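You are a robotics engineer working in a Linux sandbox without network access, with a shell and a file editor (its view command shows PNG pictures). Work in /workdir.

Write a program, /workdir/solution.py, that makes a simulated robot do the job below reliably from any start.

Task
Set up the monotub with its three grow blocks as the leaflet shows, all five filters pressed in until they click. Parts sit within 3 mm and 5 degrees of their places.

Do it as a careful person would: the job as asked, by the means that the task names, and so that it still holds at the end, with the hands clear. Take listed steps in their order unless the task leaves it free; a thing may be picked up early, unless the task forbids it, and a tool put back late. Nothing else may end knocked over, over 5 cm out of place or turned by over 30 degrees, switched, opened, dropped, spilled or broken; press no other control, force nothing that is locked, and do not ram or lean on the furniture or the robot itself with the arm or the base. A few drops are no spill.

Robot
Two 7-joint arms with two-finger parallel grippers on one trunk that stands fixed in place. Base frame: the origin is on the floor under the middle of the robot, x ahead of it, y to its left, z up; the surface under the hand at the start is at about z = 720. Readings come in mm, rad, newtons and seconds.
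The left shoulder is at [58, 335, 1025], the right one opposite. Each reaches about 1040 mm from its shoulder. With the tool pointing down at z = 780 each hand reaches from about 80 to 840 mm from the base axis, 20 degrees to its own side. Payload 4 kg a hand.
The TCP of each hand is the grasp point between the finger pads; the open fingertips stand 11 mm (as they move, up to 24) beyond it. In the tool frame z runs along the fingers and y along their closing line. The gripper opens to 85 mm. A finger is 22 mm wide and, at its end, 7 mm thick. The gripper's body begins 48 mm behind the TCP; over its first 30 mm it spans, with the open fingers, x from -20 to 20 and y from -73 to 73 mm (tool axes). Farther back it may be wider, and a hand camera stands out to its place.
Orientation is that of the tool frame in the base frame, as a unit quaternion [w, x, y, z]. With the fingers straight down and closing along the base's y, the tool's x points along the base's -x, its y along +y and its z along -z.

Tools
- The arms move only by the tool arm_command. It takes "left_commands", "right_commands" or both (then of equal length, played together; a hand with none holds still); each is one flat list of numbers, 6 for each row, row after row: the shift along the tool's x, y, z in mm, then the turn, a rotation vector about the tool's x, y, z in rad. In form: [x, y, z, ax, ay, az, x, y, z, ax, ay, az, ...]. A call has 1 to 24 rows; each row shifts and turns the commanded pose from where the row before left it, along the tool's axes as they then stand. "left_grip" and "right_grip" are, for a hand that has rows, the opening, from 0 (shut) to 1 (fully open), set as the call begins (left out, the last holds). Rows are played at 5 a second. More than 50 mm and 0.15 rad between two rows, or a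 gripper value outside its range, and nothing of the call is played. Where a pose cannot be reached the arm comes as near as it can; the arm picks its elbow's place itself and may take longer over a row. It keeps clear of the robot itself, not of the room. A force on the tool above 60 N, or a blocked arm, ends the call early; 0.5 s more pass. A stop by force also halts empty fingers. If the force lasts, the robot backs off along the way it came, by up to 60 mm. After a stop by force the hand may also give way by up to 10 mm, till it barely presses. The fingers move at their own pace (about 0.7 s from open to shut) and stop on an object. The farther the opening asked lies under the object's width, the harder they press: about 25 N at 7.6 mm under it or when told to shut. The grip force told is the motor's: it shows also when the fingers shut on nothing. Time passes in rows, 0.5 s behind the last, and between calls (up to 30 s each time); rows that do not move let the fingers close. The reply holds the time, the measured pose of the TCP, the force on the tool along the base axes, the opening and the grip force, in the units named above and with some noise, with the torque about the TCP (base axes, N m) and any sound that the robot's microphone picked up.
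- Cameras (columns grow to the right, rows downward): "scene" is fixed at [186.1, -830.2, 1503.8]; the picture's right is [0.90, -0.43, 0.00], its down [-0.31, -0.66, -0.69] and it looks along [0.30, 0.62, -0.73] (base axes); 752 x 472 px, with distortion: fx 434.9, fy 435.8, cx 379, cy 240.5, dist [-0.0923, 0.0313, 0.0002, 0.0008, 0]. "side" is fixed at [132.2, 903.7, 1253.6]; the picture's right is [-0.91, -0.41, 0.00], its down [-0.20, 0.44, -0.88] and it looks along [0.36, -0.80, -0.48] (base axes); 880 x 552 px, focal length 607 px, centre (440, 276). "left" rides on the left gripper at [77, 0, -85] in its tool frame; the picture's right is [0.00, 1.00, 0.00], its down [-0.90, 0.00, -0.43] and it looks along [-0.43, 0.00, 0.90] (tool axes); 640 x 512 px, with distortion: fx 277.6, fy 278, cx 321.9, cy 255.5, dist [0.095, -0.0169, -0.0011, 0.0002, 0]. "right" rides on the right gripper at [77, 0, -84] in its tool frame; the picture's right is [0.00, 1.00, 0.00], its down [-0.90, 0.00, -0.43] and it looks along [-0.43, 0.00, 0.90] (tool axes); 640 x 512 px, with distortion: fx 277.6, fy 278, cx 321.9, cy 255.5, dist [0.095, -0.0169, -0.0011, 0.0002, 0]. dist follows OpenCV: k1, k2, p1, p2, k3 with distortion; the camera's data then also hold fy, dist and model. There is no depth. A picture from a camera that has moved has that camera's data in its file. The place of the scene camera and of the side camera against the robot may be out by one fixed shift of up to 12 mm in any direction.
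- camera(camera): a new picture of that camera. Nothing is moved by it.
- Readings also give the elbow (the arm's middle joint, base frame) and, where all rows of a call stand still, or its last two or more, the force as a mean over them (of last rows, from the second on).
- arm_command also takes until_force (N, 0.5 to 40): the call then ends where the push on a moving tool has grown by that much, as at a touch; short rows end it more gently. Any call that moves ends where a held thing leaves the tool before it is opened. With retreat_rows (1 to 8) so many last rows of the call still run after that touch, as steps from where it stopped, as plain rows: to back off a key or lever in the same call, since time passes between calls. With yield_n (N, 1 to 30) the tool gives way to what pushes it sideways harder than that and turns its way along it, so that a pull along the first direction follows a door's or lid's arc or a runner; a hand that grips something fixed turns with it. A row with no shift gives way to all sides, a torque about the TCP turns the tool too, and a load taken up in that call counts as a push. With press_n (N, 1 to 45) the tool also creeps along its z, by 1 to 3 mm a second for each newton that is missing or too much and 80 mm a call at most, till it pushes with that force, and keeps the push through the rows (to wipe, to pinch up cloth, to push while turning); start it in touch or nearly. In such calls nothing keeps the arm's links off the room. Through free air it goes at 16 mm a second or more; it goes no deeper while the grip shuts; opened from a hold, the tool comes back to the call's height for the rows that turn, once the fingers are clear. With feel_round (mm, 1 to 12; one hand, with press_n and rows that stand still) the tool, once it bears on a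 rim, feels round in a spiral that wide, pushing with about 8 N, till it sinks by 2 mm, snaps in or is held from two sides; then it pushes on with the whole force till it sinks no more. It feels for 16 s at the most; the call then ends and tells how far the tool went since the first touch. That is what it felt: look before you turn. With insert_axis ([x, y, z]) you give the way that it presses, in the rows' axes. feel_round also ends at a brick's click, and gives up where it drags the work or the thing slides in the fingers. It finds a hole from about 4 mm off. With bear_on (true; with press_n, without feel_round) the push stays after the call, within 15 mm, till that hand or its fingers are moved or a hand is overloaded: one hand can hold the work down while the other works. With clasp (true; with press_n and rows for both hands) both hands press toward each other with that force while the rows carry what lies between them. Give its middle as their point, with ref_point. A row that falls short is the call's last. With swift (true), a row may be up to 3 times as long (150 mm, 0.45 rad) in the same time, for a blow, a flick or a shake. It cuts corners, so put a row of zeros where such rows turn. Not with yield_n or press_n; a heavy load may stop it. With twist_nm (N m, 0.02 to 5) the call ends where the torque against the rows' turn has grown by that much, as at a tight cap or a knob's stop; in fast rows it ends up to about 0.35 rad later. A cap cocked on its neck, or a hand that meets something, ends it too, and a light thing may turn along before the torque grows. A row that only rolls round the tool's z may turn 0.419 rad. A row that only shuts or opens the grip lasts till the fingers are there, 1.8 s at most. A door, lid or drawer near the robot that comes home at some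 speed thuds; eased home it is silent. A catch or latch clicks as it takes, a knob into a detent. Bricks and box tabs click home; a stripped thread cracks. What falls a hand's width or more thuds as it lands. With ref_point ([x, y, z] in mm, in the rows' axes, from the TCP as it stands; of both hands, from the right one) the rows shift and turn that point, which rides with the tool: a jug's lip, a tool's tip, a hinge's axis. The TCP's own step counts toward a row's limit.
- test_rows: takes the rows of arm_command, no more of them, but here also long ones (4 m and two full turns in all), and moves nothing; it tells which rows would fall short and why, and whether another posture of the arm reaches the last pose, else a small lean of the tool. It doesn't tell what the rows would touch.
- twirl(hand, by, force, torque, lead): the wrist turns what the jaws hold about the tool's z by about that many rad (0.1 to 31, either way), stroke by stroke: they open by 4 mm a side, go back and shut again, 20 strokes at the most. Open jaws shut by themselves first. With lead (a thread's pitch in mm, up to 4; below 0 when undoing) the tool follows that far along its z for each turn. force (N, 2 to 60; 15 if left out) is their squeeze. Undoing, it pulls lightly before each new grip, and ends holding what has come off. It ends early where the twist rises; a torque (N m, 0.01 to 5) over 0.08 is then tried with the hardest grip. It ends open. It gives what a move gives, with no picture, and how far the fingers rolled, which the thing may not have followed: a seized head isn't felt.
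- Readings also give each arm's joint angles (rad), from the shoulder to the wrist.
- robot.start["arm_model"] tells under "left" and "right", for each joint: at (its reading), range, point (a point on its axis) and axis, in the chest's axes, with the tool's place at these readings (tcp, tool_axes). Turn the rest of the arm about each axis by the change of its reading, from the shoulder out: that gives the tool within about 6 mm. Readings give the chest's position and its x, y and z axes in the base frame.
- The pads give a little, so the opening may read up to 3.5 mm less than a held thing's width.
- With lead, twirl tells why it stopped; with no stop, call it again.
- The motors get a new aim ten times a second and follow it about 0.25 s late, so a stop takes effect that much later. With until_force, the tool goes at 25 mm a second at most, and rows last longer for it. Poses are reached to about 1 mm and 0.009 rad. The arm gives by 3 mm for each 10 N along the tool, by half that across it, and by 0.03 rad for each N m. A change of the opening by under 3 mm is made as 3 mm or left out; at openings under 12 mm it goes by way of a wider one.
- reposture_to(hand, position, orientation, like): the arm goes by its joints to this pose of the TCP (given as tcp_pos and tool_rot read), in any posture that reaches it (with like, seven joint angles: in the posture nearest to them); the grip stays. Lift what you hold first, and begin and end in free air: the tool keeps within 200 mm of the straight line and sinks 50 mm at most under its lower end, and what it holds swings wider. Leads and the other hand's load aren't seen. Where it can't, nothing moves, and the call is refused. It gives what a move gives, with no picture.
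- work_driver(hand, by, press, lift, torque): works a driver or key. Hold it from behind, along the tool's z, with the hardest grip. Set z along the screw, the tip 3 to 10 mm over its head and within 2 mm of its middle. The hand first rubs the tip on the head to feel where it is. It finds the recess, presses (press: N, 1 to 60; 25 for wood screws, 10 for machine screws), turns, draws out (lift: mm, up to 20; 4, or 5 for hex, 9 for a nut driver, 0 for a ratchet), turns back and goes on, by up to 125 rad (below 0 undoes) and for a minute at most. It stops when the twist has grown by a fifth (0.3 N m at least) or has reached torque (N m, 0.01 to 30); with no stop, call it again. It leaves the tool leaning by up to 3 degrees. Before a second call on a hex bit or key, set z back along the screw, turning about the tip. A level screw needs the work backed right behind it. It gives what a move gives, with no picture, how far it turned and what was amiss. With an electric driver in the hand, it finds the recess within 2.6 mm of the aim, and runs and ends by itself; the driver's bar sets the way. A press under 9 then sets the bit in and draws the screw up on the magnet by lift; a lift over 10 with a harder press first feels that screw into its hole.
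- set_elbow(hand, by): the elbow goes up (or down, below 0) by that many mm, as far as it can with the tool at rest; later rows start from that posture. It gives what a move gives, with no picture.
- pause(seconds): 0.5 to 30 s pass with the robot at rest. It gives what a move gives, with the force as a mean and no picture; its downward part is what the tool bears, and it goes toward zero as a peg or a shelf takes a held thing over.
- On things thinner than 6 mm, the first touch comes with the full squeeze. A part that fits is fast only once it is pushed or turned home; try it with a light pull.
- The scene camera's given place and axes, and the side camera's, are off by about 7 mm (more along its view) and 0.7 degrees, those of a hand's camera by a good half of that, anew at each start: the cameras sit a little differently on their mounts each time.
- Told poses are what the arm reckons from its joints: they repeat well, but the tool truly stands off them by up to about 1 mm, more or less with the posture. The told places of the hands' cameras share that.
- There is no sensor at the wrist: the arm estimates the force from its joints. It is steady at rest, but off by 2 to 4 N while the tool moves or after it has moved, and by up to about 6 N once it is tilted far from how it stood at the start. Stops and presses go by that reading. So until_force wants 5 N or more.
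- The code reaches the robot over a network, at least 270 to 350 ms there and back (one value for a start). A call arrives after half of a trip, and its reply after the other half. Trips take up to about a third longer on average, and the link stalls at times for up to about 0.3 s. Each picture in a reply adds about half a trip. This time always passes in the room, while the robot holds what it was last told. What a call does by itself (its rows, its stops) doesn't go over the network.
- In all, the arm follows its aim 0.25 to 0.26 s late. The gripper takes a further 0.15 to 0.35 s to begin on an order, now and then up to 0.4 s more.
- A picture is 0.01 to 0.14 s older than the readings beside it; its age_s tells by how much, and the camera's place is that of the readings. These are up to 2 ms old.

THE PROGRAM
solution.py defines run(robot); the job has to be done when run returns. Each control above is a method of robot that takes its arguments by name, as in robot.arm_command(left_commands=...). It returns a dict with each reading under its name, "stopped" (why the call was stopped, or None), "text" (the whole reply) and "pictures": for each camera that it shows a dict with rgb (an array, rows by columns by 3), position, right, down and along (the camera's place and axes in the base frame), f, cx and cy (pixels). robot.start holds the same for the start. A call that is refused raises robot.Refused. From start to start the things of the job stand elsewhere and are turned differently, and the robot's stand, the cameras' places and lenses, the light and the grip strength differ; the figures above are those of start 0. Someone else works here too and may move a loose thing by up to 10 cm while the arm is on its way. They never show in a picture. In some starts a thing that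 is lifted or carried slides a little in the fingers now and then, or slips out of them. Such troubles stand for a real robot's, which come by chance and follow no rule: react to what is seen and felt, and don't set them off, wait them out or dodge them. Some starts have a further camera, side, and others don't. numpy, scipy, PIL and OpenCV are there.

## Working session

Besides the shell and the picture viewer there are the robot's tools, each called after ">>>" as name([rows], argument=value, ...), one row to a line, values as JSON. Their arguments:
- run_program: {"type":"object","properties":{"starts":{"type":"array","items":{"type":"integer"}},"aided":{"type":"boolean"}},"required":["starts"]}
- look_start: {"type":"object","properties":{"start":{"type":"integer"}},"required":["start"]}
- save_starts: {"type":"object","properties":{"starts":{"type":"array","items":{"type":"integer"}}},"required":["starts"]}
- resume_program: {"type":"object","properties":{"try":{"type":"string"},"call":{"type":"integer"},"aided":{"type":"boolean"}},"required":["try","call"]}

Start 0 reads:
t: 0.0
left_tcp_pos: [479.4, 256.6, 1063.4]
left_tool_rot: [0.0, -0.001, 1.0, 0.0]
left_contact_force: [0.0, 0.0, 0.0]
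left_torque: [0.0, 0.0, 0.0]
left_grip_width: 85.1
left_grip_force: 0.0
left_joint angles: [-0.415, 0.403, -0.876, 1.449, 0.309, 1.435, 2.677]
left_elbow: [203.9, 402.0, 1414.1]
right_tcp_pos: [515.4, -171.5, 1042.0]
right_tool_rot: [0.0, -0.001, 1.0, 0.0]
right_contact_force: [0.0, 0.0, 0.0]
right_torque: [0.0, 0.0, 0.0]
right_grip_width: 85.1
right_grip_force: 0.0
right_joint angles: [-0.138, 0.545, -0.82, 1.309, 0.391, 1.449, 2.489]
right_elbow: [270.9, -367.0, 1387.0]
chest position: [0.1, 0.1, 1024.8]
chest axes: [[1.0, 0.0, 0.0], [0.0, 1.0, 0.0], [0.0, 0.0, 1.0]]
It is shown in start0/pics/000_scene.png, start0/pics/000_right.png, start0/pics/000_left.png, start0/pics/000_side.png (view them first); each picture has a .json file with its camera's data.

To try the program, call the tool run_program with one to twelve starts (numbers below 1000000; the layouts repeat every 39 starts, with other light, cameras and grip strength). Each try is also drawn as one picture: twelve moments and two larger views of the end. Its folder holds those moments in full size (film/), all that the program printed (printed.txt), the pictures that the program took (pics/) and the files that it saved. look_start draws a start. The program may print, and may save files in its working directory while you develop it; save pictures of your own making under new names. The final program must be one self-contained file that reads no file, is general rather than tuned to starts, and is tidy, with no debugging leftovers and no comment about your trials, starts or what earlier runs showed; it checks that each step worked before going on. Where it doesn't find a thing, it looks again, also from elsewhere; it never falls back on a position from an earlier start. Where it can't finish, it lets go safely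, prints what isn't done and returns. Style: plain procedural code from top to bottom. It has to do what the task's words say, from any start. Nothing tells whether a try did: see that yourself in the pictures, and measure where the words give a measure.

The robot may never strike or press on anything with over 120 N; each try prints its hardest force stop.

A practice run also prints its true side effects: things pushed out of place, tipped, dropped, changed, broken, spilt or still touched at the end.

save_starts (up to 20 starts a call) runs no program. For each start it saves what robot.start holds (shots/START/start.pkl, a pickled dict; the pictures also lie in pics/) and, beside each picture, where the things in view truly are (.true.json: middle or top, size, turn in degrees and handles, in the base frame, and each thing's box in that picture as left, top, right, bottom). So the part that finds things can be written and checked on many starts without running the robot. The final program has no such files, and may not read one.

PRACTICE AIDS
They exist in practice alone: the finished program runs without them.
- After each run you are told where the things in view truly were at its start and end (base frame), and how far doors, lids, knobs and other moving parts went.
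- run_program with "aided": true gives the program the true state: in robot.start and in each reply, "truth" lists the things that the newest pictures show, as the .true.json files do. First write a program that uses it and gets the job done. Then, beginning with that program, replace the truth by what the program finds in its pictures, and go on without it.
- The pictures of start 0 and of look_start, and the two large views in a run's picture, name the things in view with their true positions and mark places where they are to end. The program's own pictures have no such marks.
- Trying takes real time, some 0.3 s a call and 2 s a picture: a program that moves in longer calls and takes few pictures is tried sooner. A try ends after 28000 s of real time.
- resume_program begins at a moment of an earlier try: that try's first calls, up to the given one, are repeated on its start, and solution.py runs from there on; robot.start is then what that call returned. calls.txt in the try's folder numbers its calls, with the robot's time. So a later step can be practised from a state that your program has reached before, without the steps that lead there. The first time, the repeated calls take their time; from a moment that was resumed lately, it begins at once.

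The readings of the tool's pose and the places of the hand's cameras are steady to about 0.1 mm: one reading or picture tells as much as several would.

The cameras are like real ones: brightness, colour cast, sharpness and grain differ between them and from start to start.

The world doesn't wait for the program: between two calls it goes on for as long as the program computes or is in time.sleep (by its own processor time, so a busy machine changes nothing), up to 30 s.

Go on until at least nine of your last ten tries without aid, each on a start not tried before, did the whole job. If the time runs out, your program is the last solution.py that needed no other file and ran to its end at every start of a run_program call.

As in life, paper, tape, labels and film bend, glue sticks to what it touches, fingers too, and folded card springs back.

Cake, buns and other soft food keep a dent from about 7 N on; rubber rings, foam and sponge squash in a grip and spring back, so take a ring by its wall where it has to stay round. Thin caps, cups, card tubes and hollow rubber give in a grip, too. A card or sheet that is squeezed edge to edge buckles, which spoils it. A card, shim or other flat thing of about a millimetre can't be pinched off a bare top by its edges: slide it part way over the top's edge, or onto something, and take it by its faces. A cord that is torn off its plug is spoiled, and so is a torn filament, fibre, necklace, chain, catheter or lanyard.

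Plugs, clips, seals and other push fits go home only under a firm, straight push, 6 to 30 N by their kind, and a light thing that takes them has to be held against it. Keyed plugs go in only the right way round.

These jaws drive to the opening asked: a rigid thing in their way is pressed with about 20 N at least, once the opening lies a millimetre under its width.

```bash
cd /workdir; ls -laR . | head -60; cat start0/pics/*.json; nproc; free -g; python3 -c "import cv2, scipy, numpy, sys; print(cv2.__version__, scipy.__version__, numpy.__version__, sys.version)"
```

```text
.:
total 16
drwxr-xr-x  4 agent agent 4096 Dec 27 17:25 .
drwxr-xr-x 22 root  root  4096 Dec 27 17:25 ..
drwxr-xr-x  2 agent agent 4096 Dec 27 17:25 pics
drwxr-xr-x  3 agent agent 4096 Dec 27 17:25 start0

./pics:
total 8
drwxr-xr-x 2 agent agent 4096 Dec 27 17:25 .
drwxr-xr-x 4 agent agent 4096 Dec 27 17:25 ..

./start0:
total 12
drwxr-xr-x 3 agent agent 4096 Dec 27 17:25 .
drwxr-xr-x 4 agent agent 4096 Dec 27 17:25 ..
drwxr-xr-x 2 agent agent 4096 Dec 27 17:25 pics

./start0/pics:
total 2160
drwxr-xr-x 2 agent agent   4096 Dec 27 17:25 .
drwxr-xr-x 3 agent agent   4096 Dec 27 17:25 ..
-rw-r--r-- 1 agent agent    271 Jan  1  1970 000_left.json
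-rw-r--r-- 1 agent agent 484522 Jan  1  1970 000_left.png
-rw-r--r-- 1 agent agent    270 Jan  1  1970 000_right.json
-rw-r--r-- 1 agent agent 409703 Jan  1  1970 000_right.png
-rw-r--r-- 1 agent agent    275 Jan  1  1970 000_scene.json
-rw-r--r-- 1 agent agent 571716 Jan  1  1970 000_scene.png
-rw-r--r-- 1 agent agent    196 Jan  1  1970 000_side.json
-rw-r--r-- 1 agent agent 710483 Jan  1  1970 000_side.png
{"position": [401.8, 255.5, 1148.1], "right": [-0.0012, 1.0, 0.0012], "down": [0.9026, 0.0006, 0.4305], "along": [0.4305, 0.0015, -0.9026], "f": 277.6, "cx": 321.9, "cy": 255.5, "fy": 278.0, "dist": [0.095, -0.0169, -0.0011, 0.0002, 0], "model": "radial", "age_s": 0.045}{"position": [438.8, -171.8, 1127.0], "right": [-0.0009, 1.0, 0.0014], "down": [0.9018, 0.0002, 0.432], "along": [0.432, 0.0016, -0.9018], "f": 277.6, "cx": 321.9, "cy": 255.5, "fy": 278.0, "dist": [0.095, -0.0169, -0.0011, 0.0002, 0], "model": "radial", "age_s": 0.046}{"position": [186.1, -830.2, 1503.8], "right": [0.9016, -0.4326, 0.0], "down": [-0.3148, -0.6561, -0.6859], "along": [0.2967, 0.6184, -0.7277], "f": 434.9, "cx": 379.0, "cy": 240.5, "fy": 435.8, "dist": [-0.0923, 0.0313, 0.0002, 0.0008, 0], "model": "radial", "age_s": 0.043}{"position": [132.2, 903.7, 1253.6], "right": [-0.9113, -0.4118, 0.0], "down": [-0.199, 0.4404, -0.8755], "along": [0.3605, -0.7978, -0.4832], "f": 606.6, "cx": 440.0, "cy": 276.0, "age_s": 0.059}2
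               total        used        free      shared  buff/cache   available
Mem:               3           0           3           0           0           3
Swap:              0           0           0
4.12.0 1.16.1 2.3.5 3.13.15 (main, Aug  5 2026, 12:25:43) [GCC 15.3.0]
```

View /workdir/start0/pics/000_scene.png

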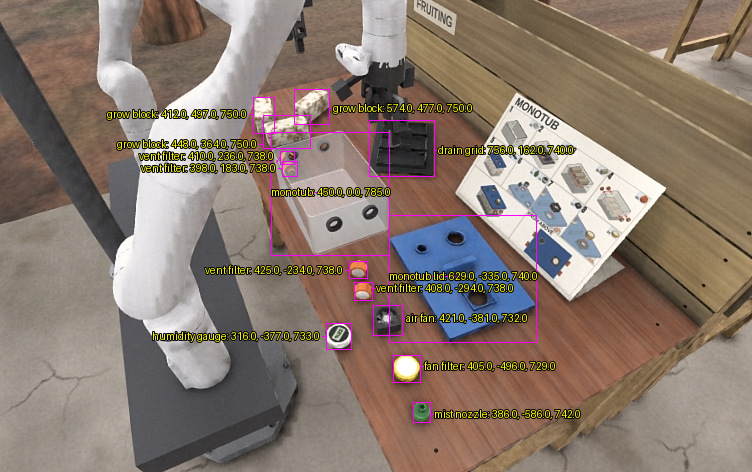

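View /workdir/start0/pics/000_side.png

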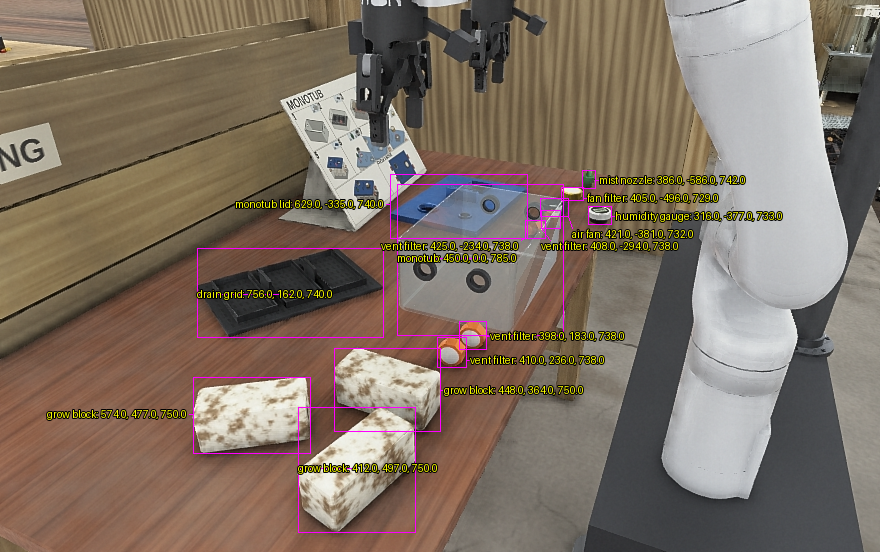

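View /workdir/start0/pics/000_left.png

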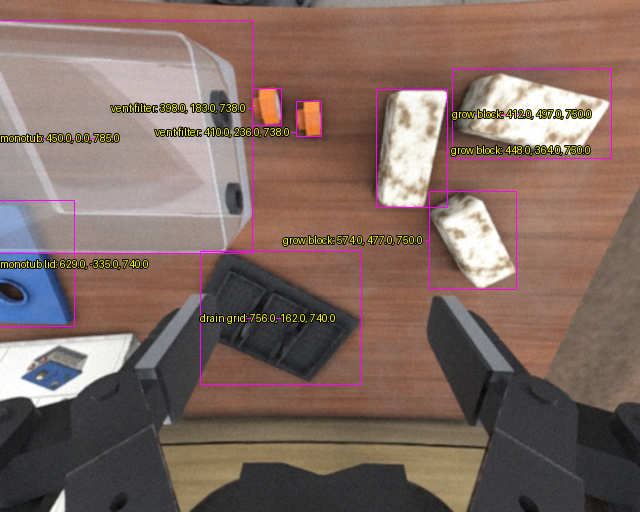

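View /workdir/start0/pics/000_right.png

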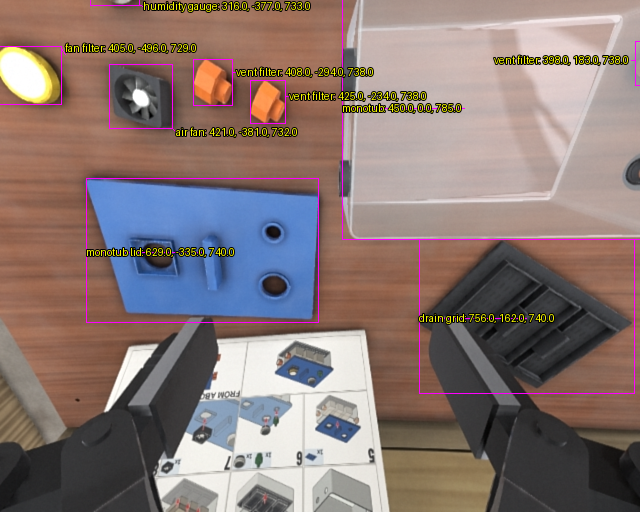

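>>> save_starts(starts=[0,1,2,3,4,5,6,7,8,9,10,11,12,13,14,15,16,17,18,19])

```text
shots/0: start.pkl, pics/000_scene.true.json, pics/000_right.true.json, pics/000_left.true.json, pics/000_side.true.json
shots/1: start.pkl, pics/000_scene.true.json, pics/000_right.true.json, pics/000_left.true.json, pics/000_side.true.json
shots/2: start.pkl, pics/000_scene.true.json, pics/000_right.true.json, pics/000_left.true.json, pics/000_side.true.json
shots/3: start.pkl, pics/000_scene.true.json, pics/000_right.true.json, pics/000_left.true.json, pics/000_side.true.json
shots/4: start.pkl, pics/000_scene.true.json, pics/000_right.true.json, pics/000_left.true.json, pics/000_side.true.json
shots/5: start.pkl, pics/000_scene.true.json, pics/000_right.true.json, pics/000_left.true.json, pics/000_side.true.json
shots/6: start.pkl, pics/000_scene.true.json, pics/000_right.true.json, pics/000_left.true.json, pics/000_side.true.json
shots/7: start.pkl, pics/000_scene.true.json, pics/000_right.true.json, pics/000_left.true.json, pics/000_side.true.json
shots/8: start.pkl, pics/000_scene.true.json, pics/000_right.true.json, pics/000_left.true.json, pics/000_side.true.json
shots/9: start.pkl, pics/000_scene.true.json, pics/000_right.true.json, pics/000_left.true.json, pics/000_side.true.json
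shots/10: start.pkl, pics/000_scene.true.json, pics/000_right.true.json, pics/000_left.true.json, pics/000_side.true.json
shots/11: start.pkl, pics/000_scene.true.json, pics/000_right.true.json, pics/000_left.true.json, pics/000_side.true.json
shots/12: start.pkl, pics/000_scene.true.json, pics/000_right.true.json, pics/000_left.true.json, pics/000_side.true.json
shots/13: start.pkl, pics/000_scene.true.json, pics/000_right.true.json, pics/000_left.true.json, pics/000_side.true.json
shots/14: start.pkl, pics/000_scene.true.json, pics/000_right.true.json, pics/000_left.true.json, pics/000_side.true.json
shots/15: start.pkl, pics/000_scene.true.json, pics/000_right.true.json, pics/000_left.true.json, pics/000_side.true.json
shots/16: start.pkl, pics/000_scene.true.json, pics/000_right.true.json, pics/000_left.true.json, pics/000_side.true.json
shots/17: start.pkl, pics/000_scene.true.json, pics/000_right.true.json, pics/000_left.true.json, pics/000_side.true.json
shots/18: start.pkl, pics/000_scene.true.json, pics/000_right.true.json, pics/000_left.true.json, pics/000_side.true.json
shots/19: start.pkl, pics/000_scene.true.json, pics/000_right.true.json, pics/000_left.true.json, pics/000_side.true.json
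```

```bash
cd /workdir; ls -R shots/0 shots/1; cat shots/0/pics/000_scene.true.json; echo; python3 -c "
import pickle
s=pickle.load(open('shots/0/start.pkl','rb'))
for k,v in s.items():
    if k=='pictures':
        for c,p in v.items():
            print(c,{a:(b.shape if a=='rgb' else b) for a,b in p.items()})
    else: print(k,repr(v))
"
```

```text
shots/0:
pics
start.pkl

shots/0/pics:
000_left.json
000_left.png
000_left.true.json
000_right.json
000_right.png
000_right.true.json
000_scene.json
000_scene.png
000_scene.true.json
000_side.json
000_side.png
000_side.true.json

shots/1:
pics
start.pkl

shots/1/pics:
000_left.json
000_left.png
000_left.true.json
000_right.json
000_right.png
000_right.true.json
000_scene.json
000_scene.png
000_scene.true.json
000_side.json
000_side.png
000_side.true.json
{"time_s": 0.0, "things": [{"name": "monotub", "centre": [450.0, 0.0, 785.0], "size": [290.0, 200.0, 130.0], "yaw": -90.0, "tilt": 0, "foot_top_z": [720.0, 850.0], "box": [271, 132, 389, 255]}, {"name": "drain grid", "centre": [756.0, 162.0, 740.0], "size": [276.0, 186.0, 40.0], "yaw": 58.0, "tilt": 0, "foot_top_z": [720.0, 760.0], "box": [369, 120, 434, 176]}, {"name": "grow block", "centre": [412.0, 497.0, 750.0], "size": [55.0, 130.0, 60.0], "yaw": 166.0, "tilt": 0, "foot_top_z": [720.0, 780.0], "box": [253, 97, 274, 133]}, {"name": "grow block", "centre": [574.0, 477.0, 750.0], "size": [55.0, 130.0, 60.0], "yaw": -55.0, "tilt": 0, "foot_top_z": [720.0, 780.0], "box": [294, 89, 329, 124]}, {"name": "grow block", "centre": [448.0, 364.0, 750.0], "size": [55.0, 130.0, 60.0], "yaw": -91.0, "tilt": 0, "foot_top_z": [720.0, 780.0], "box": [263, 115, 310, 148]}, {"name": "monotub lid", "centre": [629.0, -335.0, 740.0], "size": [302.0, 212.0, 40.0], "yaw": -94.0, "tilt": 0,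 "foot_top_z": [720.0, 760.0], "box": [389, 215, 536, 342]}, {"name": "humidity gauge", "centre": [316.0, -377.0, 733.0], "size": [50.0, 50.0, 26.0], "yaw": -142.0, "tilt": 0, "foot_top_z": [720.0, 746.0], "box": [326, 323, 351, 349]}, {"name": "mist nozzle", "centre": [386.0, -586.0, 742.0], "size": [30.0, 30.0, 44.0], "yaw": -163.0, "tilt": 0, "foot_top_z": [720.0, 764.0], "box": [413, 402, 430, 422]}, {"name": "air fan", "centre": [421.0, -381.0, 732.0], "size": [50.0, 50.0, 24.0], "yaw": 77.0, "tilt": 0, "foot_top_z": [720.0, 744.0], "box": [373, 305, 402, 335]}, {"name": "vent filter", "centre": [410.0, 236.0, 738.0], "size": [37.0, 37.0, 29.0], "yaw": -24.0, "tilt": 90, "foot_top_z": [720.0, 757.0], "box": [280, 151, 294, 164]}, {"name": "vent filter", "centre": [398.0, 183.0, 738.0], "size": [37.0, 37.0, 29.0], "yaw": -22.0, "tilt": 90, "foot_top_z": [720.0, 757.0], "box": [282, 161, 297, 176]}, {"name": "vent filter", "centre": [408.0, -294.0, 738.0], "size": [37.0, 37.0, 29.0], "yaw": -58.0, "tilt": 90, "foot_top_z": [720.0, 757.0], "box": [354, 282, 372, 300]}, {"name": "vent filter", "centre": [425.0, -234.0, 738.0], "size": [37.0, 37.0, 29.0], "yaw": -60.0, "tilt": 90, "foot_top_z": [720.0, 757.0], "box": [349, 261, 367, 278]}, {"name": "fan filter", "centre": [405.0, -496.0, 729.0], "size": [50.0, 50.0, 18.0], "yaw": 117.0, "tilt": 0, "foot_top_z": [720.0, 738.0], "box": [393, 355, 420, 382]}]}
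stopped None
text 't: 0.0\nleft_tcp_pos: [479.4, 256.6, 1063.4]\nleft_tool_rot: [0.0, -0.001, 1.0, 0.0]\nleft_contact_force: [0.0, 0.0, 0.0]\nleft_torque: [0.0, 0.0, 0.0]\nleft_grip_width: 85.1\nleft_grip_force: 0.0\nleft_joint angles: [-0.415, 0.403, -0.876, 1.449, 0.309, 1.435, 2.677]\nleft_elbow: [203.9, 402.0, 1414.1]\nright_tcp_pos: [515.4, -171.5, 1042.0]\nright_tool_rot: [0.0, -0.001, 1.0, 0.0]\nright_contact_force: [0.0, 0.0, 0.0]\nright_torque: [0.0, 0.0, 0.0]\nright_grip_width: 85.1\nright_grip_force: 0.0\nright_joint angles: [-0.138, 0.545, -0.82, 1.309, 0.391, 1.449, 2.489]\nright_elbow: [270.9, -367.0, 1387.0]\nchest position: [0.1, 0.1, 1024.8]\nchest axes: [[1.0, 0.0, 0.0], [0.0, 1.0, 0.0], [0.0, 0.0, 1.0]]'
t 0.0
left_tcp_pos [479.4, 256.6, 1063.4]
left_tool_rot [0.0, -0.001, 1.0, 0.0]
left_contact_force [0.0, 0.0, 0.0]
left_torque [0.0, 0.0, 0.0]
left_grip_width 85.1
left_grip_force 0.0
left_joint angles [-0.415, 0.403, -0.876, 1.449, 0.309, 1.435, 2.677]
left_elbow [203.9, 402.0, 1414.1]
right_tcp_pos [515.4, -171.5, 1042.0]
right_tool_rot [0.0, -0.001, 1.0, 0.0]
right_contact_force [0.0, 0.0, 0.0]
right_torque [0.0, 0.0, 0.0]
right_grip_width 85.1
right_grip_force 0.0
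right_joint angles [-0.138, 0.545, -0.82, 1.309, 0.391, 1.449, 2.489]
right_elbow [270.9, -367.0, 1387.0]
chest position [0.1, 0.1, 1024.8]
chest axes [[1.0, 0.0, 0.0], [0.0, 1.0, 0.0], [0.0, 0.0, 1.0]]
scene {'position': array([ 186.1, -830.2, 1503.8]), 'right': array([ 0.9016, -0.4326,  0.    ]), 'down': array([-0.3148, -0.6561, -0.6859]), 'along': array([ 0.2967,  0.6184, -0.7277]), 'f': 434.9, 'cx': 379.0, 'cy': 240.5, 'fy': 435.8, 'dist': array([-0.0923,  0.0313,  0.0002,  0.0008,  0.    ]), 'model': 'radial', 'age_s': 0.043, 'rgb': (472, 752, 3)}
right {'position': array([ 438.8, -171.8, 1127. ]), 'right': array([-9.0e-04,  1.0e+00,  1.4e-03]), 'down': array([9.018e-01, 2.000e-04, 4.320e-01]), 'along': array([ 0.432 ,  0.0016, -0.9018]), 'f': 277.6, 'cx': 321.9, 'cy': 255.5, 'fy': 278.0, 'dist': array([ 0.095 , -0.0169, -0.0011,  0.0002,  0.    ]), 'model': 'radial', 'age_s': 0.046, 'rgb': (512, 640, 3)}
left {'position': array([ 401.8,  255.5, 1148.1]), 'right': array([-0.0012,  1.    ,  0.0012]), 'down': array([9.026e-01, 6.000e-04, 4.305e-01]), 'along': array([ 0.4305,  0.0015, -0.9026]), 'f': 277.6, 'cx': 321.9, 'cy': 255.5, 'fy': 278.0, 'dist': array([ 0.095 , -0.0169, -0.0011,  0.0002,  0.    ]), 'model': 'radial', 'age_s': 0.045, 'rgb': (512, 640, 3)}
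side {'position': array([ 132.2,  903.7, 1253.6]), 'right': array([-0.9113, -0.4118,  0.    ]), 'down': array([-0.199 ,  0.4404, -0.8755]), 'along': array([ 0.3605, -0.7978, -0.4832]), 'f': 606.6, 'cx': 440.0, 'cy': 276.0, 'age_s': 0.059, 'rgb': (552, 880, 3)}
arm_model {'left': {'at': [-0.41486, 0.40247, -0.87598, 1.44845, 0.30805, 1.43449, 2.67681], 'range': [[-3.05433, 3.05433], [-2.19911, 2.19911], [-3.05433, 3.05433], [0.03491, 2.53073], [-3.05433, 3.05433], [-2.04204, 2.04204], [-3.05433, 3.05433]], 'point': [[60.0, 330.0, -128.4], [57.8, 334.9, 0.0], [130.7, 374.0, 193.6], [203.6, 401.6, 389.1], [385.8, 303.8, 362.5], [479.6, 256.7, 348.1], [479.4, 256.5, 180.6]], 'axis': [[0.0, 0.0, -1.0], [-0.4031, 0.9152, 0.0], [0.3584, 0.1579, 0.9201], [0.3888, 0.8708, -0.3009], [0.8862, -0.4428, -0.1365], [0.4469, 0.8946, -0.0004], [-0.0008, -0.0001, -1.0]], 'slides': [False, False, False, False, False, False, False], 'tcp': [479.3, 256.5, 38.6], 'tool_axes': [[-1.0, -0.0015, 0.0008], [-0.0015, 1.0, -0.0001], [-0.0008, -0.0001, -1.0]]}, 'right': {'at': [-0.13701, 0.54489, -0.81978, 1.309, 0.39183, 1.44915, 2.48866], 'range': [[-3.05433, 3.05433], [-2.19911, 2.19911], [-3.05433, 3.05433], [0.03491, 2.53073], [-3.05433, 3.05433], [-2.04204, 2.04204], [-3.05433, 3.05433]], 'point': [[60.0, -330.0, -128.4], [59.3, -335.3, 0.0], [166.4, -356.5, 179.9], [271.1, -366.6, 362.2], [432.0, -235.8, 339.6], [515.3, -171.7, 326.8], [515.3, -171.5, 159.4]], 'axis': [[0.0, 0.0, 1.0], [0.1366, 0.9906, 0.0], [-0.5135, 0.0708, -0.8551], [-0.526, 0.7614, 0.3789], [-0.7878, -0.6041, 0.1203], [-0.6085, 0.7935, -0.0001], [-0.0008, -0.0004, 1.0]], 'slides': [False, False, False, False, False, False, False], 'tcp': [515.5, -171.4, 17.3], 'tool_axes': [[-1.0, -0.0012, -0.0008], [-0.0012, 1.0, 0.0004],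 [0.0008, 0.0004, -1.0]]}}
```

>>> save_starts(starts=[20,21,22,23,24,25,26,27,28,29,30,31,32,33,34,35,36,37,38])

```text
shots/20: start.pkl, pics/000_scene.true.json, pics/000_right.true.json, pics/000_left.true.json, pics/000_side.true.json
shots/21: start.pkl, pics/000_scene.true.json, pics/000_right.true.json, pics/000_left.true.json, pics/000_side.true.json
shots/22: start.pkl, pics/000_scene.true.json, pics/000_right.true.json, pics/000_left.true.json, pics/000_side.true.json
shots/23: start.pkl, pics/000_scene.true.json, pics/000_right.true.json, pics/000_left.true.json, pics/000_side.true.json
shots/24: start.pkl, pics/000_scene.true.json, pics/000_right.true.json, pics/000_left.true.json, pics/000_side.true.json
shots/25: start.pkl, pics/000_scene.true.json, pics/000_right.true.json, pics/000_left.true.json, pics/000_side.true.json
shots/26: start.pkl, pics/000_scene.true.json, pics/000_right.true.json, pics/000_left.true.json, pics/000_side.true.json
shots/27: start.pkl, pics/000_scene.true.json, pics/000_right.true.json, pics/000_left.true.json, pics/000_side.true.json
shots/28: start.pkl, pics/000_scene.true.json, pics/000_right.true.json, pics/000_left.true.json, pics/000_side.true.json
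shots/29: start.pkl, pics/000_scene.true.json, pics/000_right.true.json, pics/000_left.true.json, pics/000_side.true.json
shots/30: start.pkl, pics/000_scene.true.json, pics/000_right.true.json, pics/000_left.true.json, pics/000_side.true.json
shots/31: start.pkl, pics/000_scene.true.json, pics/000_right.true.json, pics/000_left.true.json, pics/000_side.true.json
shots/32: start.pkl, pics/000_scene.true.json, pics/000_right.true.json, pics/000_left.true.json, pics/000_side.true.json
shots/33: start.pkl, pics/000_scene.true.json, pics/000_right.true.json, pics/000_left.true.json, pics/000_side.true.json
shots/34: start.pkl, pics/000_scene.true.json, pics/000_right.true.json, pics/000_left.true.json, pics/000_side.true.json
shots/35: start.pkl, pics/000_scene.true.json, pics/000_right.true.json, pics/000_left.true.json, pics/000_side.true.json
shots/36: start.pkl, pics/000_scene.true.json, pics/000_right.true.json, pics/000_left.true.json, pics/000_side.true.json
shots/37: start.pkl, pics/000_scene.true.json, pics/000_right.true.json, pics/000_left.true.json, pics/000_side.true.json
shots/38: start.pkl, pics/000_scene.true.json, pics/000_right.true.json, pics/000_left.true.json, pics/000_side.true.json
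```

```bash
cd /workdir; mkdir -p tmp; cat > tmp/lay.py <<'E'
import json,glob,pickle
import numpy as np
for s in range(39):
    th={}
    T=[]
    for f in glob.glob(f'shots/{s}/pics/*.true.json'):
        for t in json.load(open(f))['things']:
            key=(t['name'],tuple(t['centre']))
            th[key]=t
    st=pickle.load(open(f'shots/{s}/start.pkl','rb'))
    print('---',s,list(st['pictures']),st['left_tcp_pos'],st['right_tcp_pos'],st['chest position'], 'n',len(th))
    print('; '.join(f"{k[0].split()[0][:4]+k[0].split()[-1][:3]} {int(k[1][0])},{int(k[1][1])},{int(k[1][2])} y{int(t['yaw'])}"+(f" t{t['tilt']}" if t['tilt'] else '') for k,t in sorted(th.items())))
E
python3 tmp/lay.py
```

```text
--- 0 ['scene', 'right', 'left', 'side'] [479.4, 256.6, 1063.4] [515.4, -171.5, 1042.0] [0.1, 0.1, 1024.8] n 14
airfan 421,-381,732 y77; draigri 756,162,740 y58; fanfil 405,-496,729 y117; growblo 412,497,750 y166; growblo 448,364,750 y-91; growblo 574,477,750 y-55; humigau 316,-377,733 y-142; mistnoz 386,-586,742 y-163; monomon 450,0,785 y-90; monolid 629,-335,740 y-94; ventfil 398,183,738 y-22 t90; ventfil 408,-294,738 y-58 t90; ventfil 410,236,738 y-24 t90; ventfil 425,-234,738 y-60 t90
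--- 1 ['scene', 'right', 'left', 'side'] [516.6, 168.7, 1013.7] [528.4, -337.1, 995.3] [0.1, -0.0, 1024.8] n 15
airfan 447,-712,732 y-120; draigri 779,31,740 y-84; fanfil 437,-481,729 y-168; growblo 401,495,750 y-104; growblo 651,470,750 y-119; growblo 673,344,750 y-93; humigau 661,-181,733 y91; leaflea 880,-408,853 y-88; mistnoz 374,-613,742 y-33; monomon 450,-100,785 y-90; monolid 626,-465,740 y-88; ventfil 368,-366,738 y-20 t90; ventfil 402,123,738 y-42 t90; ventfil 480,-326,738 y-37 t90; ventfil 521,90,738 y-12 t90
--- 2 ['scene', 'right', 'left', 'side'] [485.4, 396.6, 1016.7] [523.5, -144.1, 1030.0] [0.0, 0.0, 1024.8] n 14
airfan 646,-520,732 y-13; draigri 905,401,740 y-107; fanfil 536,-290,729 y80; growblo 514,689,750 y86; growblo 532,549,750 y-93; growblo 545,457,750 y89; humigau 462,-334,733 y-179; mistnoz 577,-484,742 y-159; monomon 592,101,785 y3; monolid 730,-213,740 y95; ventfil 495,-106,738 y-60 t90; ventfil 518,344,738 y-34 t90; ventfil 558,-177,738 y-54 t90; ventfil 609,308,738 y-1 t90
--- 3 ['scene', 'right', 'left', 'side'] [439.8, 135.3, 1097.8] [485.9, -243.1, 1035.8] [0.1, -0.0, 1024.8] n 14
airfan 436,-513,732 y-96; draigri 765,297,740 y107; fanfil 381,-346,729 y78; growblo 390,348,750 y2; growblo 521,356,750 y-1; growblo 525,556,750 y-17; humigau 484,-408,733 y69; mistnoz 488,-610,742 y-167; monomon 602,-98,785 y-161; monolid 674,-428,740 y-93; ventfil 412,109,738 y-41 t90; ventfil 473,-335,738 y-36 t90; ventfil 518,-287,738 y-33 t90; ventfil 573,130,738 y-29 t90
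--- 4 ['scene', 'right', 'left', 'side'] [446.6, 111.0, 1063.4] [457.6, -293.6, 1065.5] [-0.1, -0.0, 1024.7] n 14
airfan 471,-766,732 y-166; draigri 687,139,740 y120; fanfil 328,-429,729 y-7; growblo 414,185,750 y143; growblo 446,306,750 y-97; growblo 505,413,750 y79; humigau 706,-299,733 y160; mistnoz 459,-505,742 y-110; monomon 459,-216,785 y82; monolid 634,-566,740 y-88; ventfil 389,58,738 y-42 t90; ventfil 393,-11,738 y-39 t90; ventfil 422,-410,738 y-23 t90; ventfil 486,-442,738 y-19 t90
--- 5 ['scene', 'right', 'left', 'side'] [538.2, 75.7, 1008.9] [506.3, -383.9, 993.3] [-0.2, -0.1, 1024.6] n 15
airfan 384,-556,732 y-70; draigri 614,277,740 y-11; fanfil 312,-465,729 y-6; growblo 343,400,750 y-167; growblo 355,250,750 y-65; growblo 433,553,750 y-91; humigau 442,-662,733 y-155; leaflea 826,-448,853 y-87; mistnoz 310,-544,742 y-63; monomon 546,-52,785 y163; monolid 583,-450,740 y-90; ventfil 294,137,738 y-21 t90; ventfil 328,24,738 y-13 t90; ventfil 346,-387,738 y-34 t90; ventfil 474,-261,738 y-45 t90
--- 6 ['scene', 'right', 'left', 'side'] [432.9, 329.5, 1086.9] [373.7, -46.3, 1024.0] [-0.0, -0.0, 1024.5] n 14
airfan 524,-309,732 y-145; draigri 789,407,740 y117; fanfil 437,-259,729 y67; growblo 504,639,750 y-158; growblo 514,414,750 y-76; growblo 522,511,750 y-90; humigau 747,-20,733 y-6; mistnoz 455,-135,742 y141; monomon 550,50,785 y-90; monolid 731,-269,740 y-91; ventfil 485,329,738 y-3 t90; ventfil 517,-232,738 y-17 t90; ventfil 527,-167,738 y-14 t90; ventfil 556,313,738 y-47 t90
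--- 7 ['scene', 'right', 'left', 'side'] [532.3, 105.1, 996.4] [481.2, -416.7, 1082.9] [-0.1, 0.1, 1024.8] n 15
airfan 405,-493,732 y75; draigri 639,295,740 y133; fanfil 302,-448,729 y-60; growblo 359,316,750 y-96; growblo 366,222,750 y-90; growblo 372,427,750 y-91; humigau 442,-717,733 y-45; leaflea 835,-383,853 y-92; mistnoz 314,-307,742 y-86; monomon 488,-102,785 y116; monolid 578,-446,740 y-89; ventfil 326,132,738 y-43 t90; ventfil 354,-375,738 y-31 t90; ventfil 411,-318,738 y-58 t90; ventfil 419,123,738 y-21 t90
--- 8 ['scene', 'right', 'left', 'side'] [406.4, 213.3, 1084.9] [449.8, -95.8, 1077.5] [-0.1, -0.0, 1024.8] n 14
airfan 362,-490,732 y-166; draigri 716,473,740 y-128; fanfil 362,-114,729 y-30; growblo 368,379,750 y-86; growblo 430,488,750 y-106; growblo 444,627,750 y48; humigau 374,-324,733 y-131; mistnoz 464,-572,742 y-159; monomon 594,55,785 y-138; monolid 661,-298,740 y-88; ventfil 386,-218,738 y-3 t90; ventfil 386,283,738 y-44 t90; ventfil 486,271,738 y-14 t90; ventfil 492,-175,738 y-54 t90
--- 9 ['scene', 'right', 'left', 'side'] [437.3, 142.1, 1084.8] [449.3, -305.3, 1043.8] [-0.0, -0.0, 1025.0] n 14
airfan 527,-458,732 y-95; draigri 732,231,740 y171; fanfil 517,-620,729 y-92; growblo 451,247,750 y-101; growblo 472,376,750 y-99; growblo 557,497,750 y-102; humigau 448,-423,733 y-157; mistnoz 521,-299,742 y148; monomon 500,-100,785 y-90; monolid 682,-449,740 y-89; ventfil 410,-327,738 y-29 t90; ventfil 435,78,738 y-25 t90; ventfil 519,92,738 y-38 t90; ventfil 521,-377,738 y-26 t90
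--- 10 ['scene', 'right', 'left', 'side'] [431.4, 330.6, 1100.6] [373.1, -47.2, 1070.2] [-0.0, -0.0, 1024.8] n 14
airfan 374,-314,732 y-6; draigri 765,197,740 y-118; fanfil 450,-271,729 y-86; growblo 396,599,750 y-101; growblo 432,374,750 y-86; growblo 495,464,750 y-92; humigau 423,-144,733 y-88; mistnoz 588,-526,742 y13; monomon 450,50,785 y-90; monolid 631,-288,740 y-88; ventfil 365,293,738 y-11 t90; ventfil 380,-215,738 y-45 t90; ventfil 485,-193,738 y-22 t90; ventfil 531,271,738 y-7 t90
--- 11 ['scene', 'right', 'left', 'side'] [445.6, 113.9, 1088.3] [490.4, -308.3, 995.4] [-0.0, 0.0, 1024.7] n 15
airfan 399,-649,732 y-48; draigri 662,368,740 y120; fanfil 461,-439,729 y162; growblo 359,491,750 y-158; growblo 397,219,750 y-92; growblo 417,313,750 y90; humigau 338,-447,733 y79; leaflea 879,-429,853 y-86; mistnoz 350,-281,742 y17; monomon 577,-108,785 y103; monolid 635,-489,740 y-92; ventfil 354,-337,738 y-37 t90; ventfil 420,108,738 y-42 t90; ventfil 438,-332,738 y-27 t90; ventfil 585,143,738 y-53 t90
--- 12 ['scene', 'right', 'left', 'side'] [518.2, 273.8, 998.1] [428.2, -167.2, 1082.0] [0.1, -0.0, 1024.8] n 14
airfan 479,-532,732 y57; draigri 801,252,740 y-98; fanfil 438,-339,729 y79; growblo 413,541,750 y-168; growblo 458,417,750 y-96; growblo 502,318,750 y-84; humigau 664,-181,733 y-1; mistnoz 477,-198,742 y99; monomon 490,-13,785 y87; monolid 689,-446,740 y-89; ventfil 414,-224,738 y7 t90; ventfil 430,201,738 y6 t90; ventfil 553,185,738 y-37 t90; ventfil 569,-254,738 y-54 t90
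--- 13 ['scene', 'right', 'left', 'side'] [439.3, 135.9, 1088.3] [484.1, -248.1, 1031.9] [-0.0, -0.1, 1024.8] n 14
airfan 491,-212,732 y-24; draigri 755,333,740 y-12; fanfil 517,-429,729 y-105; growblo 445,381,750 y-99; growblo 461,280,750 y-85; growblo 462,526,750 y-20; humigau 416,-385,733 y-37; mistnoz 450,-575,742 y-169; monomon 588,6,785 y39; monolid 690,-390,740 y-91; ventfil 410,-225,738 y-42 t90; ventfil 473,210,738 y-28 t90; ventfil 498,-320,738 y-7 t90; ventfil 527,204,738 y-28 t90
--- 14 ['scene', 'right', 'left', 'side'] [466.2, 279.0, 1037.0] [436.7, -142.6, 1047.7] [0.0, 0.0, 1024.8] n 14
airfan 464,-502,732 y162; draigri 776,402,740 y163; fanfil 433,-325,729 y-121; growblo 460,599,750 y69; growblo 469,329,750 y-96; growblo 500,438,750 y-76; humigau 460,-191,733 y-163; mistnoz 509,-624,742 y44; monomon 530,33,785 y34; monolid 707,-352,740 y-91; ventfil 450,248,738 y-15 t90; ventfil 520,-300,738 y-34 t90; ventfil 533,-197,738 y-50 t90; ventfil 575,250,738 y-20 t90
--- 15 ['scene', 'right', 'left', 'side'] [447.1, 108.9, 1092.4] [434.5, -326.8, 1058.0] [-0.0, 0.1, 1024.7] n 14
airfan 450,-390,732 y-83; draigri 682,282,740 y-115; fanfil 347,-379,729 y148; growblo 343,215,750 y-180; growblo 400,496,750 y118; growblo 439,305,750 y-9; humigau 347,-592,733 y171; mistnoz 406,-490,742 y135; monomon 454,-75,785 y-102; monolid 644,-426,740 y-90; ventfil 383,-288,738 y-46 t90; ventfil 442,196,738 y-1 t90; ventfil 476,-302,738 y-46 t90; ventfil 480,125,738 y-48 t90
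--- 16 ['scene', 'right', 'left', 'side'] [512.2, 181.8, 1025.5] [517.6, -167.0, 993.7] [-0.1, 0.1, 1024.8] n 14
airfan 462,-538,732 y-142; draigri 789,132,740 y142; fanfil 414,-433,729 y-78; growblo 450,340,750 y71; growblo 485,483,750 y-84; growblo 694,452,750 y90; humigau 487,-337,733 y11; mistnoz 544,-446,742 y159; monomon 500,0,785 y-90; monolid 703,-387,740 y-90; ventfil 410,-270,738 y-33 t90; ventfil 422,198,738 y-56 t90; ventfil 491,-238,738 y-27 t90; ventfil 533,245,738 y-59 t90
--- 17 ['scene', 'right', 'left', 'side'] [453.2, 77.9, 1070.8] [473.4, -357.8, 1082.3] [0.0, -0.1, 1024.9] n 14
airfan 595,-457,732 y24; draigri 813,251,740 y128; fanfil 619,-687,729 y114; growblo 511,423,750 y94; growblo 514,285,750 y-58; growblo 786,-93,750 y-29; humigau 498,-412,733 y89; mistnoz 503,-528,742 y-6; monomon 518,-112,785 y85; monolid 765,-420,740 y89; ventfil 457,151,738 y-40 t90; ventfil 481,-334,738 y-56 t90; ventfil 579,143,738 y-23 t90; ventfil 589,-365,738 y9 t90
--- 18 ['scene', 'right', 'left', 'side'] [453.1, 78.3, 1027.1] [426.3, -337.5, 1092.3] [-0.0, -0.2, 1024.8] n 14
airfan 294,-378,732 y19; draigri 739,356,740 y-16; fanfil 299,-508,729 y158; growblo 317,503,750 y-176; growblo 380,316,750 y48; growblo 747,42,750 y152; humigau 392,-572,733 y2; mistnoz 426,-367,742 y-119; monomon 479,-22,785 y-105; monolid 589,-387,740 y-93; ventfil 307,142,738 y-39 t90; ventfil 316,-280,738 y-9 t90; ventfil 403,189,738 y-27 t90; ventfil 431,-283,738 y-45 t90
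--- 19 ['scene', 'right', 'left', 'side'] [512.9, 179.1, 1044.2] [478.5, -258.4, 1011.3] [-0.1, 0.1, 1024.8] n 14
airfan 605,-480,732 y16; draigri 877,370,740 y26; fanfil 490,-231,729 y-2; growblo 491,299,750 y1; growblo 611,365,750 y2; growblo 614,589,750 y-92; humigau 589,-384,733 y-6; mistnoz 520,-378,742 y-11; monomon 681,-11,785 y-62; monolid 783,-350,740 y-90; ventfil 562,212,738 y-15 t90; ventfil 565,-269,738 y-24 t90; ventfil 622,266,738 y-26 t90; ventfil 638,-242,738 y-20 t90
--- 20 ['scene', 'right', 'left', 'side'] [446.7, 310.5, 1091.5] [374.2, -37.2, 1085.9] [-0.0, -0.1, 1024.8] n 14
airfan 543,-478,732 y11; draigri 788,432,740 y84; fanfil 551,-298,729 y109; growblo 510,518,750 y127; growblo 545,383,750 y95; growblo 603,629,750 y-89; humigau 466,-96,733 y-43; mistnoz 459,-407,742 y-124; monomon 603,134,785 y1; monolid 731,-321,740 y-94; ventfil 505,303,738 y-35 t90; ventfil 507,-221,738 y-55 t90; ventfil 565,-154,738 y-59 t90; ventfil 607,293,738 y-45 t90
--- 21 ['scene', 'right', 'left', 'side'] [444.1, 119.9, 1095.7] [470.0, -273.0, 1053.0] [-0.1, 0.0, 1024.7] n 14
airfan 491,-699,732 y-158; draigri 925,90,740 y-61; fanfil 577,-684,729 y-14; growblo 493,401,750 y-22; growblo 500,269,750 y-99; growblo 601,172,750 y-94; humigau 754,-216,733 y92; mistnoz 525,-334,742 y147; monomon 550,-150,785 y-90; monolid 734,-505,740 y-91; ventfil 443,-363,738 y-49 t90; ventfil 545,-422,738 y-51 t90; ventfil 588,27,738 y-24 t90; ventfil 685,64,738 y-10 t90
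--- 22 ['scene', 'right', 'left', 'side'] [455.0, 70.9, 1074.4] [437.1, -411.1, 1086.7] [-0.1, -0.1, 1024.9] n 14
airfan 396,-604,732 y-70; draigri 721,248,740 y80; fanfil 436,-333,729 y72; growblo 362,425,750 y-16; growblo 400,165,750 y-87; growblo 403,273,750 y-100; humigau 428,-505,733 y-146; mistnoz 364,-695,742 y-5; monomon 479,-86,785 y0; monolid 628,-458,740 y-91; ventfil 349,50,738 y-24 t90; ventfil 353,-275,738 y-50 t90; ventfil 443,-428,738 y-38 t90; ventfil 512,73,738 y-49 t90
--- 23 ['scene', 'right', 'left', 'side'] [443.8, 120.0, 1079.8] [406.8, -214.5, 1087.4] [-0.0, 0.0, 1024.8] n 14
airfan 413,-665,732 y1; draigri 717,244,740 y42; fanfil 365,-499,729 y-98; growblo 324,491,750 y100; growblo 351,300,750 y-105; growblo 367,402,750 y-91; humigau 365,-412,733 y-56; mistnoz 376,-603,742 y83; monomon 501,-86,785 y-171; monolid 583,-400,740 y-90; ventfil 326,212,738 y-34 t90; ventfil 363,-283,738 y-42 t90; ventfil 381,-340,738 y-13 t90; ventfil 397,149,738 y-16 t90
--- 24 ['scene', 'right', 'left', 'side'] [490.3, 234.2, 1046.1] [426.7, -171.0, 1101.1] [-0.1, -0.0, 1024.8] n 14
airfan 562,-587,732 y15; draigri 796,344,740 y151; fanfil 523,-507,729 y175; growblo 516,504,750 y39; growblo 532,366,750 y-100; growblo 689,571,750 y-62; humigau 550,-338,733 y-79; mistnoz 540,-113,742 y149; monomon 570,43,785 y178; monolid 735,-317,740 y-95; ventfil 459,246,738 y-21 t90; ventfil 497,-169,738 y-30 t90; ventfil 518,222,738 y-56 t90; ventfil 650,-119,738 y10 t90
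--- 25 ['scene', 'right', 'left', 'side'] [443.4, 122.3, 1046.7] [497.1, -314.4, 1036.5] [-0.1, -0.2, 1024.8] n 14
airfan 500,-593,732 y84; draigri 806,168,740 y-11; fanfil 413,-566,729 y41; growblo 479,356,750 y-81; growblo 503,236,750 y94; growblo 509,487,750 y-110; humigau 525,-495,733 y138; mistnoz 396,-462,742 y14; monomon 576,-146,785 y172; monolid 683,-450,740 y-90; ventfil 428,140,738 y-28 t90; ventfil 458,-328,738 y-30 t90; ventfil 531,-341,738 y-34 t90; ventfil 555,49,738 y2 t90
--- 26 ['scene', 'right', 'left', 'side'] [515.0, 357.9, 993.2] [447.5, -106.7, 1091.5] [0.1, -0.0, 1024.7] n 14
airfan 362,-502,732 y-42; draigri 755,260,740 y-11; fanfil 538,-588,729 y157; growblo 386,447,750 y-98; growblo 410,354,750 y-90; growblo 525,567,750 y29; humigau 651,-27,733 y11; mistnoz 480,-474,742 y162; monomon 465,35,785 y-96; monolid 632,-361,740 y-91; ventfil 362,-293,738 y-27 t90; ventfil 376,254,738 y-10 t90; ventfil 437,-234,738 y-16 t90; ventfil 478,264,738 y-31 t90
--- 27 ['scene', 'right', 'left', 'side'] [515.7, 171.6, 994.5] [467.1, -278.1, 1081.1] [0.2, 0.2, 1024.9] n 14
airfan 527,-607,732 y36; draigri 733,82,740 y73; fanfil 460,-439,729 y-137; growblo 430,308,750 y-52; growblo 467,459,750 y113; growblo 627,373,750 y-118; humigau 402,-572,733 y100; mistnoz 343,-235,742 y133; monomon 450,-50,785 y-90; monolid 637,-377,740 y-95; ventfil 348,-297,738 y0 t90; ventfil 432,-230,738 y-46 t90; ventfil 480,147,738 y-40 t90; ventfil 541,183,738 y-31 t90
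--- 28 ['scene', 'right', 'left', 'side'] [480.1, 254.9, 1059.1] [407.0, -213.9, 1088.9] [0.1, 0.0, 1024.8] n 14
airfan 582,-498,732 y-17; draigri 907,263,740 y-15; fanfil 472,-377,729 y-75; growblo 495,323,750 y101; growblo 504,549,750 y-62; growblo 505,406,750 y-90; humigau 566,-346,733 y51; mistnoz 422,-289,742 y53; monomon 563,6,785 y-118; monolid 739,-346,740 y-90; ventfil 500,-264,738 y-55 t90; ventfil 507,227,738 y-2 t90; ventfil 577,-258,738 y-50 t90; ventfil 577,212,738 y-31 t90
--- 29 ['scene', 'right', 'left', 'side'] [476.2, 262.6, 1043.7] [535.8, -90.4, 997.5] [0.1, 0.1, 1024.9] n 15
airfan 368,-589,732 y106; draigri 743,297,740 y-125; fanfil 430,-375,729 y10; growblo 394,476,750 y-88; growblo 437,371,750 y-91; growblo 455,635,750 y-52; humigau 381,-271,733 y136; leaflea 860,-301,853 y-88; mistnoz 467,-492,742 y57; monomon 450,50,785 y-90; monolid 622,-271,740 y-88; ventfil 398,273,738 y-65 t90; ventfil 462,-140,738 y-10 t90; ventfil 468,-209,738 y-60 t90; ventfil 511,286,738 y-14 t90
--- 30 ['scene', 'right', 'left', 'side'] [505.2, 199.2, 1013.0] [415.5, -196.6, 1084.1] [-0.1, -0.0, 1024.8] n 14
airfan 492,-489,732 y-53; draigri 786,296,740 y-87; fanfil 501,-337,729 y-84; growblo 489,320,750 y-82; growblo 527,426,750 y-99; growblo 548,556,750 y34; humigau 604,-586,733 y124; mistnoz 566,-432,742 y53; monomon 638,-36,785 y-93; monolid 733,-364,740 y-89; ventfil 445,240,738 y-64 t90; ventfil 485,-165,738 y-43 t90; ventfil 503,-224,738 y-39 t90; ventfil 614,227,738 y-2 t90
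--- 31 ['scene', 'right', 'left', 'side'] [509.6, 188.5, 1034.7] [485.8, -243.4, 992.7] [0.1, -0.1, 1024.8] n 14
airfan 433,-526,732 y77; draigri 776,367,740 y-115; fanfil 490,-410,729 y-104; growblo 383,234,750 y5; growblo 509,338,750 y-110; growblo 525,468,750 y-75; humigau 406,-428,733 y-97; mistnoz 541,-509,742 y-86; monomon 574,-39,785 y-108; monolid 691,-409,740 y-91; ventfil 433,-307,738 y-45 t90; ventfil 440,-254,738 y-17 t90; ventfil 458,223,738 y-40 t90; ventfil 551,183,738 y-2 t90
--- 32 ['scene', 'right', 'left', 'side'] [502.9, 206.1, 1036.5] [433.3, -153.3, 1068.0] [0.1, 0.0, 1024.8] n 14
airfan 689,-572,732 y112; draigri 876,360,740 y-94; fanfil 549,-346,729 y-36; growblo 556,377,750 y64; growblo 589,524,750 y166; growblo 767,112,750 y-29; humigau 465,-392,733 y86; mistnoz 576,-619,742 y-163; monomon 550,0,785 y-90; monolid 727,-338,740 y-92; ventfil 453,-246,738 y-8 t90; ventfil 463,250,738 y-10 t90; ventfil 540,-200,738 y-25 t90; ventfil 692,219,738 y-42 t90
--- 33 ['scene', 'right', 'left', 'side'] [436.0, 146.7, 1090.9] [503.8, -202.1, 1042.4] [-0.0, -0.2, 1024.9] n 14
airfan 426,-614,732 y-100; draigri 828,247,740 y-83; fanfil 464,-425,729 y-22; growblo 491,429,750 y67; growblo 505,311,750 y-91; growblo 509,223,750 y-93; humigau 789,-153,733 y174; mistnoz 577,-653,742 y-146; monomon 531,-81,785 y-62; monolid 683,-450,740 y-90; ventfil 392,180,738 y-17 t90; ventfil 396,-298,738 y-32 t90; ventfil 513,-356,738 y-17 t90; ventfil 632,152,738 y-15 t90
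--- 34 ['scene', 'right', 'left', 'side'] [494.1, 225.7, 993.2] [509.9, -189.3, 1048.7] [-0.0, -0.1, 1024.9] n 14
airfan 509,-600,732 y-128; draigri 828,145,740 y-11; fanfil 404,-344,729 y135; growblo 462,404,750 y95; growblo 527,568,750 y-70; growblo 681,430,750 y125; humigau 678,-122,733 y-173; mistnoz 482,-338,742 y-109; monomon 500,0,785 y-90; monolid 676,-360,740 y-90; ventfil 411,-226,738 y-41 t90; ventfil 426,244,738 y-18 t90; ventfil 508,-271,738 y-39 t90; ventfil 631,250,738 y-32 t90
--- 35 ['scene', 'right', 'left', 'side'] [503.6, 204.4, 997.9] [426.1, -171.3, 1087.6] [-0.0, -0.0, 1024.8] n 14
airfan 413,-321,732 y-23; draigri 815,316,740 y92; fanfil 412,-182,729 y-171; growblo 428,524,750 y84; growblo 484,422,750 y-91; growblo 485,336,750 y-99; humigau 433,-402,733 y100; mistnoz 533,-611,742 y125; monomon 520,27,785 y-4; monolid 657,-416,740 y-179; ventfil 447,198,738 y-11 t90; ventfil 481,-215,738 y-41 t90; ventfil 542,-175,738 y-26 t90; ventfil 551,201,738 y-46 t90
--- 36 ['scene', 'right', 'left', 'side'] [515.5, 172.1, 1013.0] [493.2, -313.9, 1040.9] [0.0, -0.0, 1024.8] n 14
airfan 585,-661,732 y-99; draigri 889,154,740 y-2; fanfil 520,-289,729 y-176; growblo 489,303,750 y-108; growblo 492,461,750 y25; growblo 666,427,750 y-87; humigau 534,-429,733 y-175; mistnoz 502,-525,742 y-23; monomon 589,-111,785 y163; monolid 755,-451,740 y-98; ventfil 443,-374,738 y-44 t90; ventfil 506,169,738 y3 t90; ventfil 536,-356,738 y-43 t90; ventfil 642,148,738 y-34 t90
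--- 37 ['scene', 'right', 'left', 'side'] [457.3, 49.4, 998.5] [433.1, -413.4, 1049.8] [-0.1, -0.1, 1025.0] n 14
airfan 365,-671,732 y-133; draigri 709,169,740 y-71; fanfil 424,-586,729 y178; growblo 405,433,750 y13; growblo 414,181,750 y-86; growblo 425,296,750 y-111; humigau 445,-487,733 y-89; mistnoz 443,-690,742 y77; monomon 488,-192,785 y-17; monolid 628,-528,740 y-88; ventfil 405,-400,738 y8 t90; ventfil 408,24,738 y-14 t90; ventfil 479,-401,738 y-43 t90; ventfil 503,51,738 y-55 t90
--- 38 ['scene', 'right', 'left', 'side'] [443.8, 120.0, 1074.4] [404.8, -219.2, 1090.6] [0.1, 0.0, 1024.8] n 14
airfan 461,-550,732 y135; draigri 894,76,740 y-122; fanfil 632,-662,729 y130; growblo 514,224,750 y-84; growblo 572,333,750 y-82; growblo 627,454,750 y-113; humigau 594,-444,733 y1; mistnoz 457,-458,742 y88; monomon 550,-100,785 y-90; monolid 744,-436,740 y-91; ventfil 476,123,738 y-56 t90; ventfil 484,-380,738 y-45 t90; ventfil 494,-312,738 y-4 t90; ventfil 565,110,738 y-25 t90
```

```bash
cd /workdir; python3 -c "
import cv2,numpy as np
for k,rng in enumerate([range(0,12),range(12,24),range(24,36)]):
    ims=[cv2.resize(cv2.imread(f'shots/{s}/pics/000_scene.png'),(600,376)) for s in rng]
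    cv2.imwrite(f'tmp/sheet{k}.png',np.vstack([np.hstack(ims[i:i+3]) for i in range(0,12,3)]))
"
```

```text
(no output)
```

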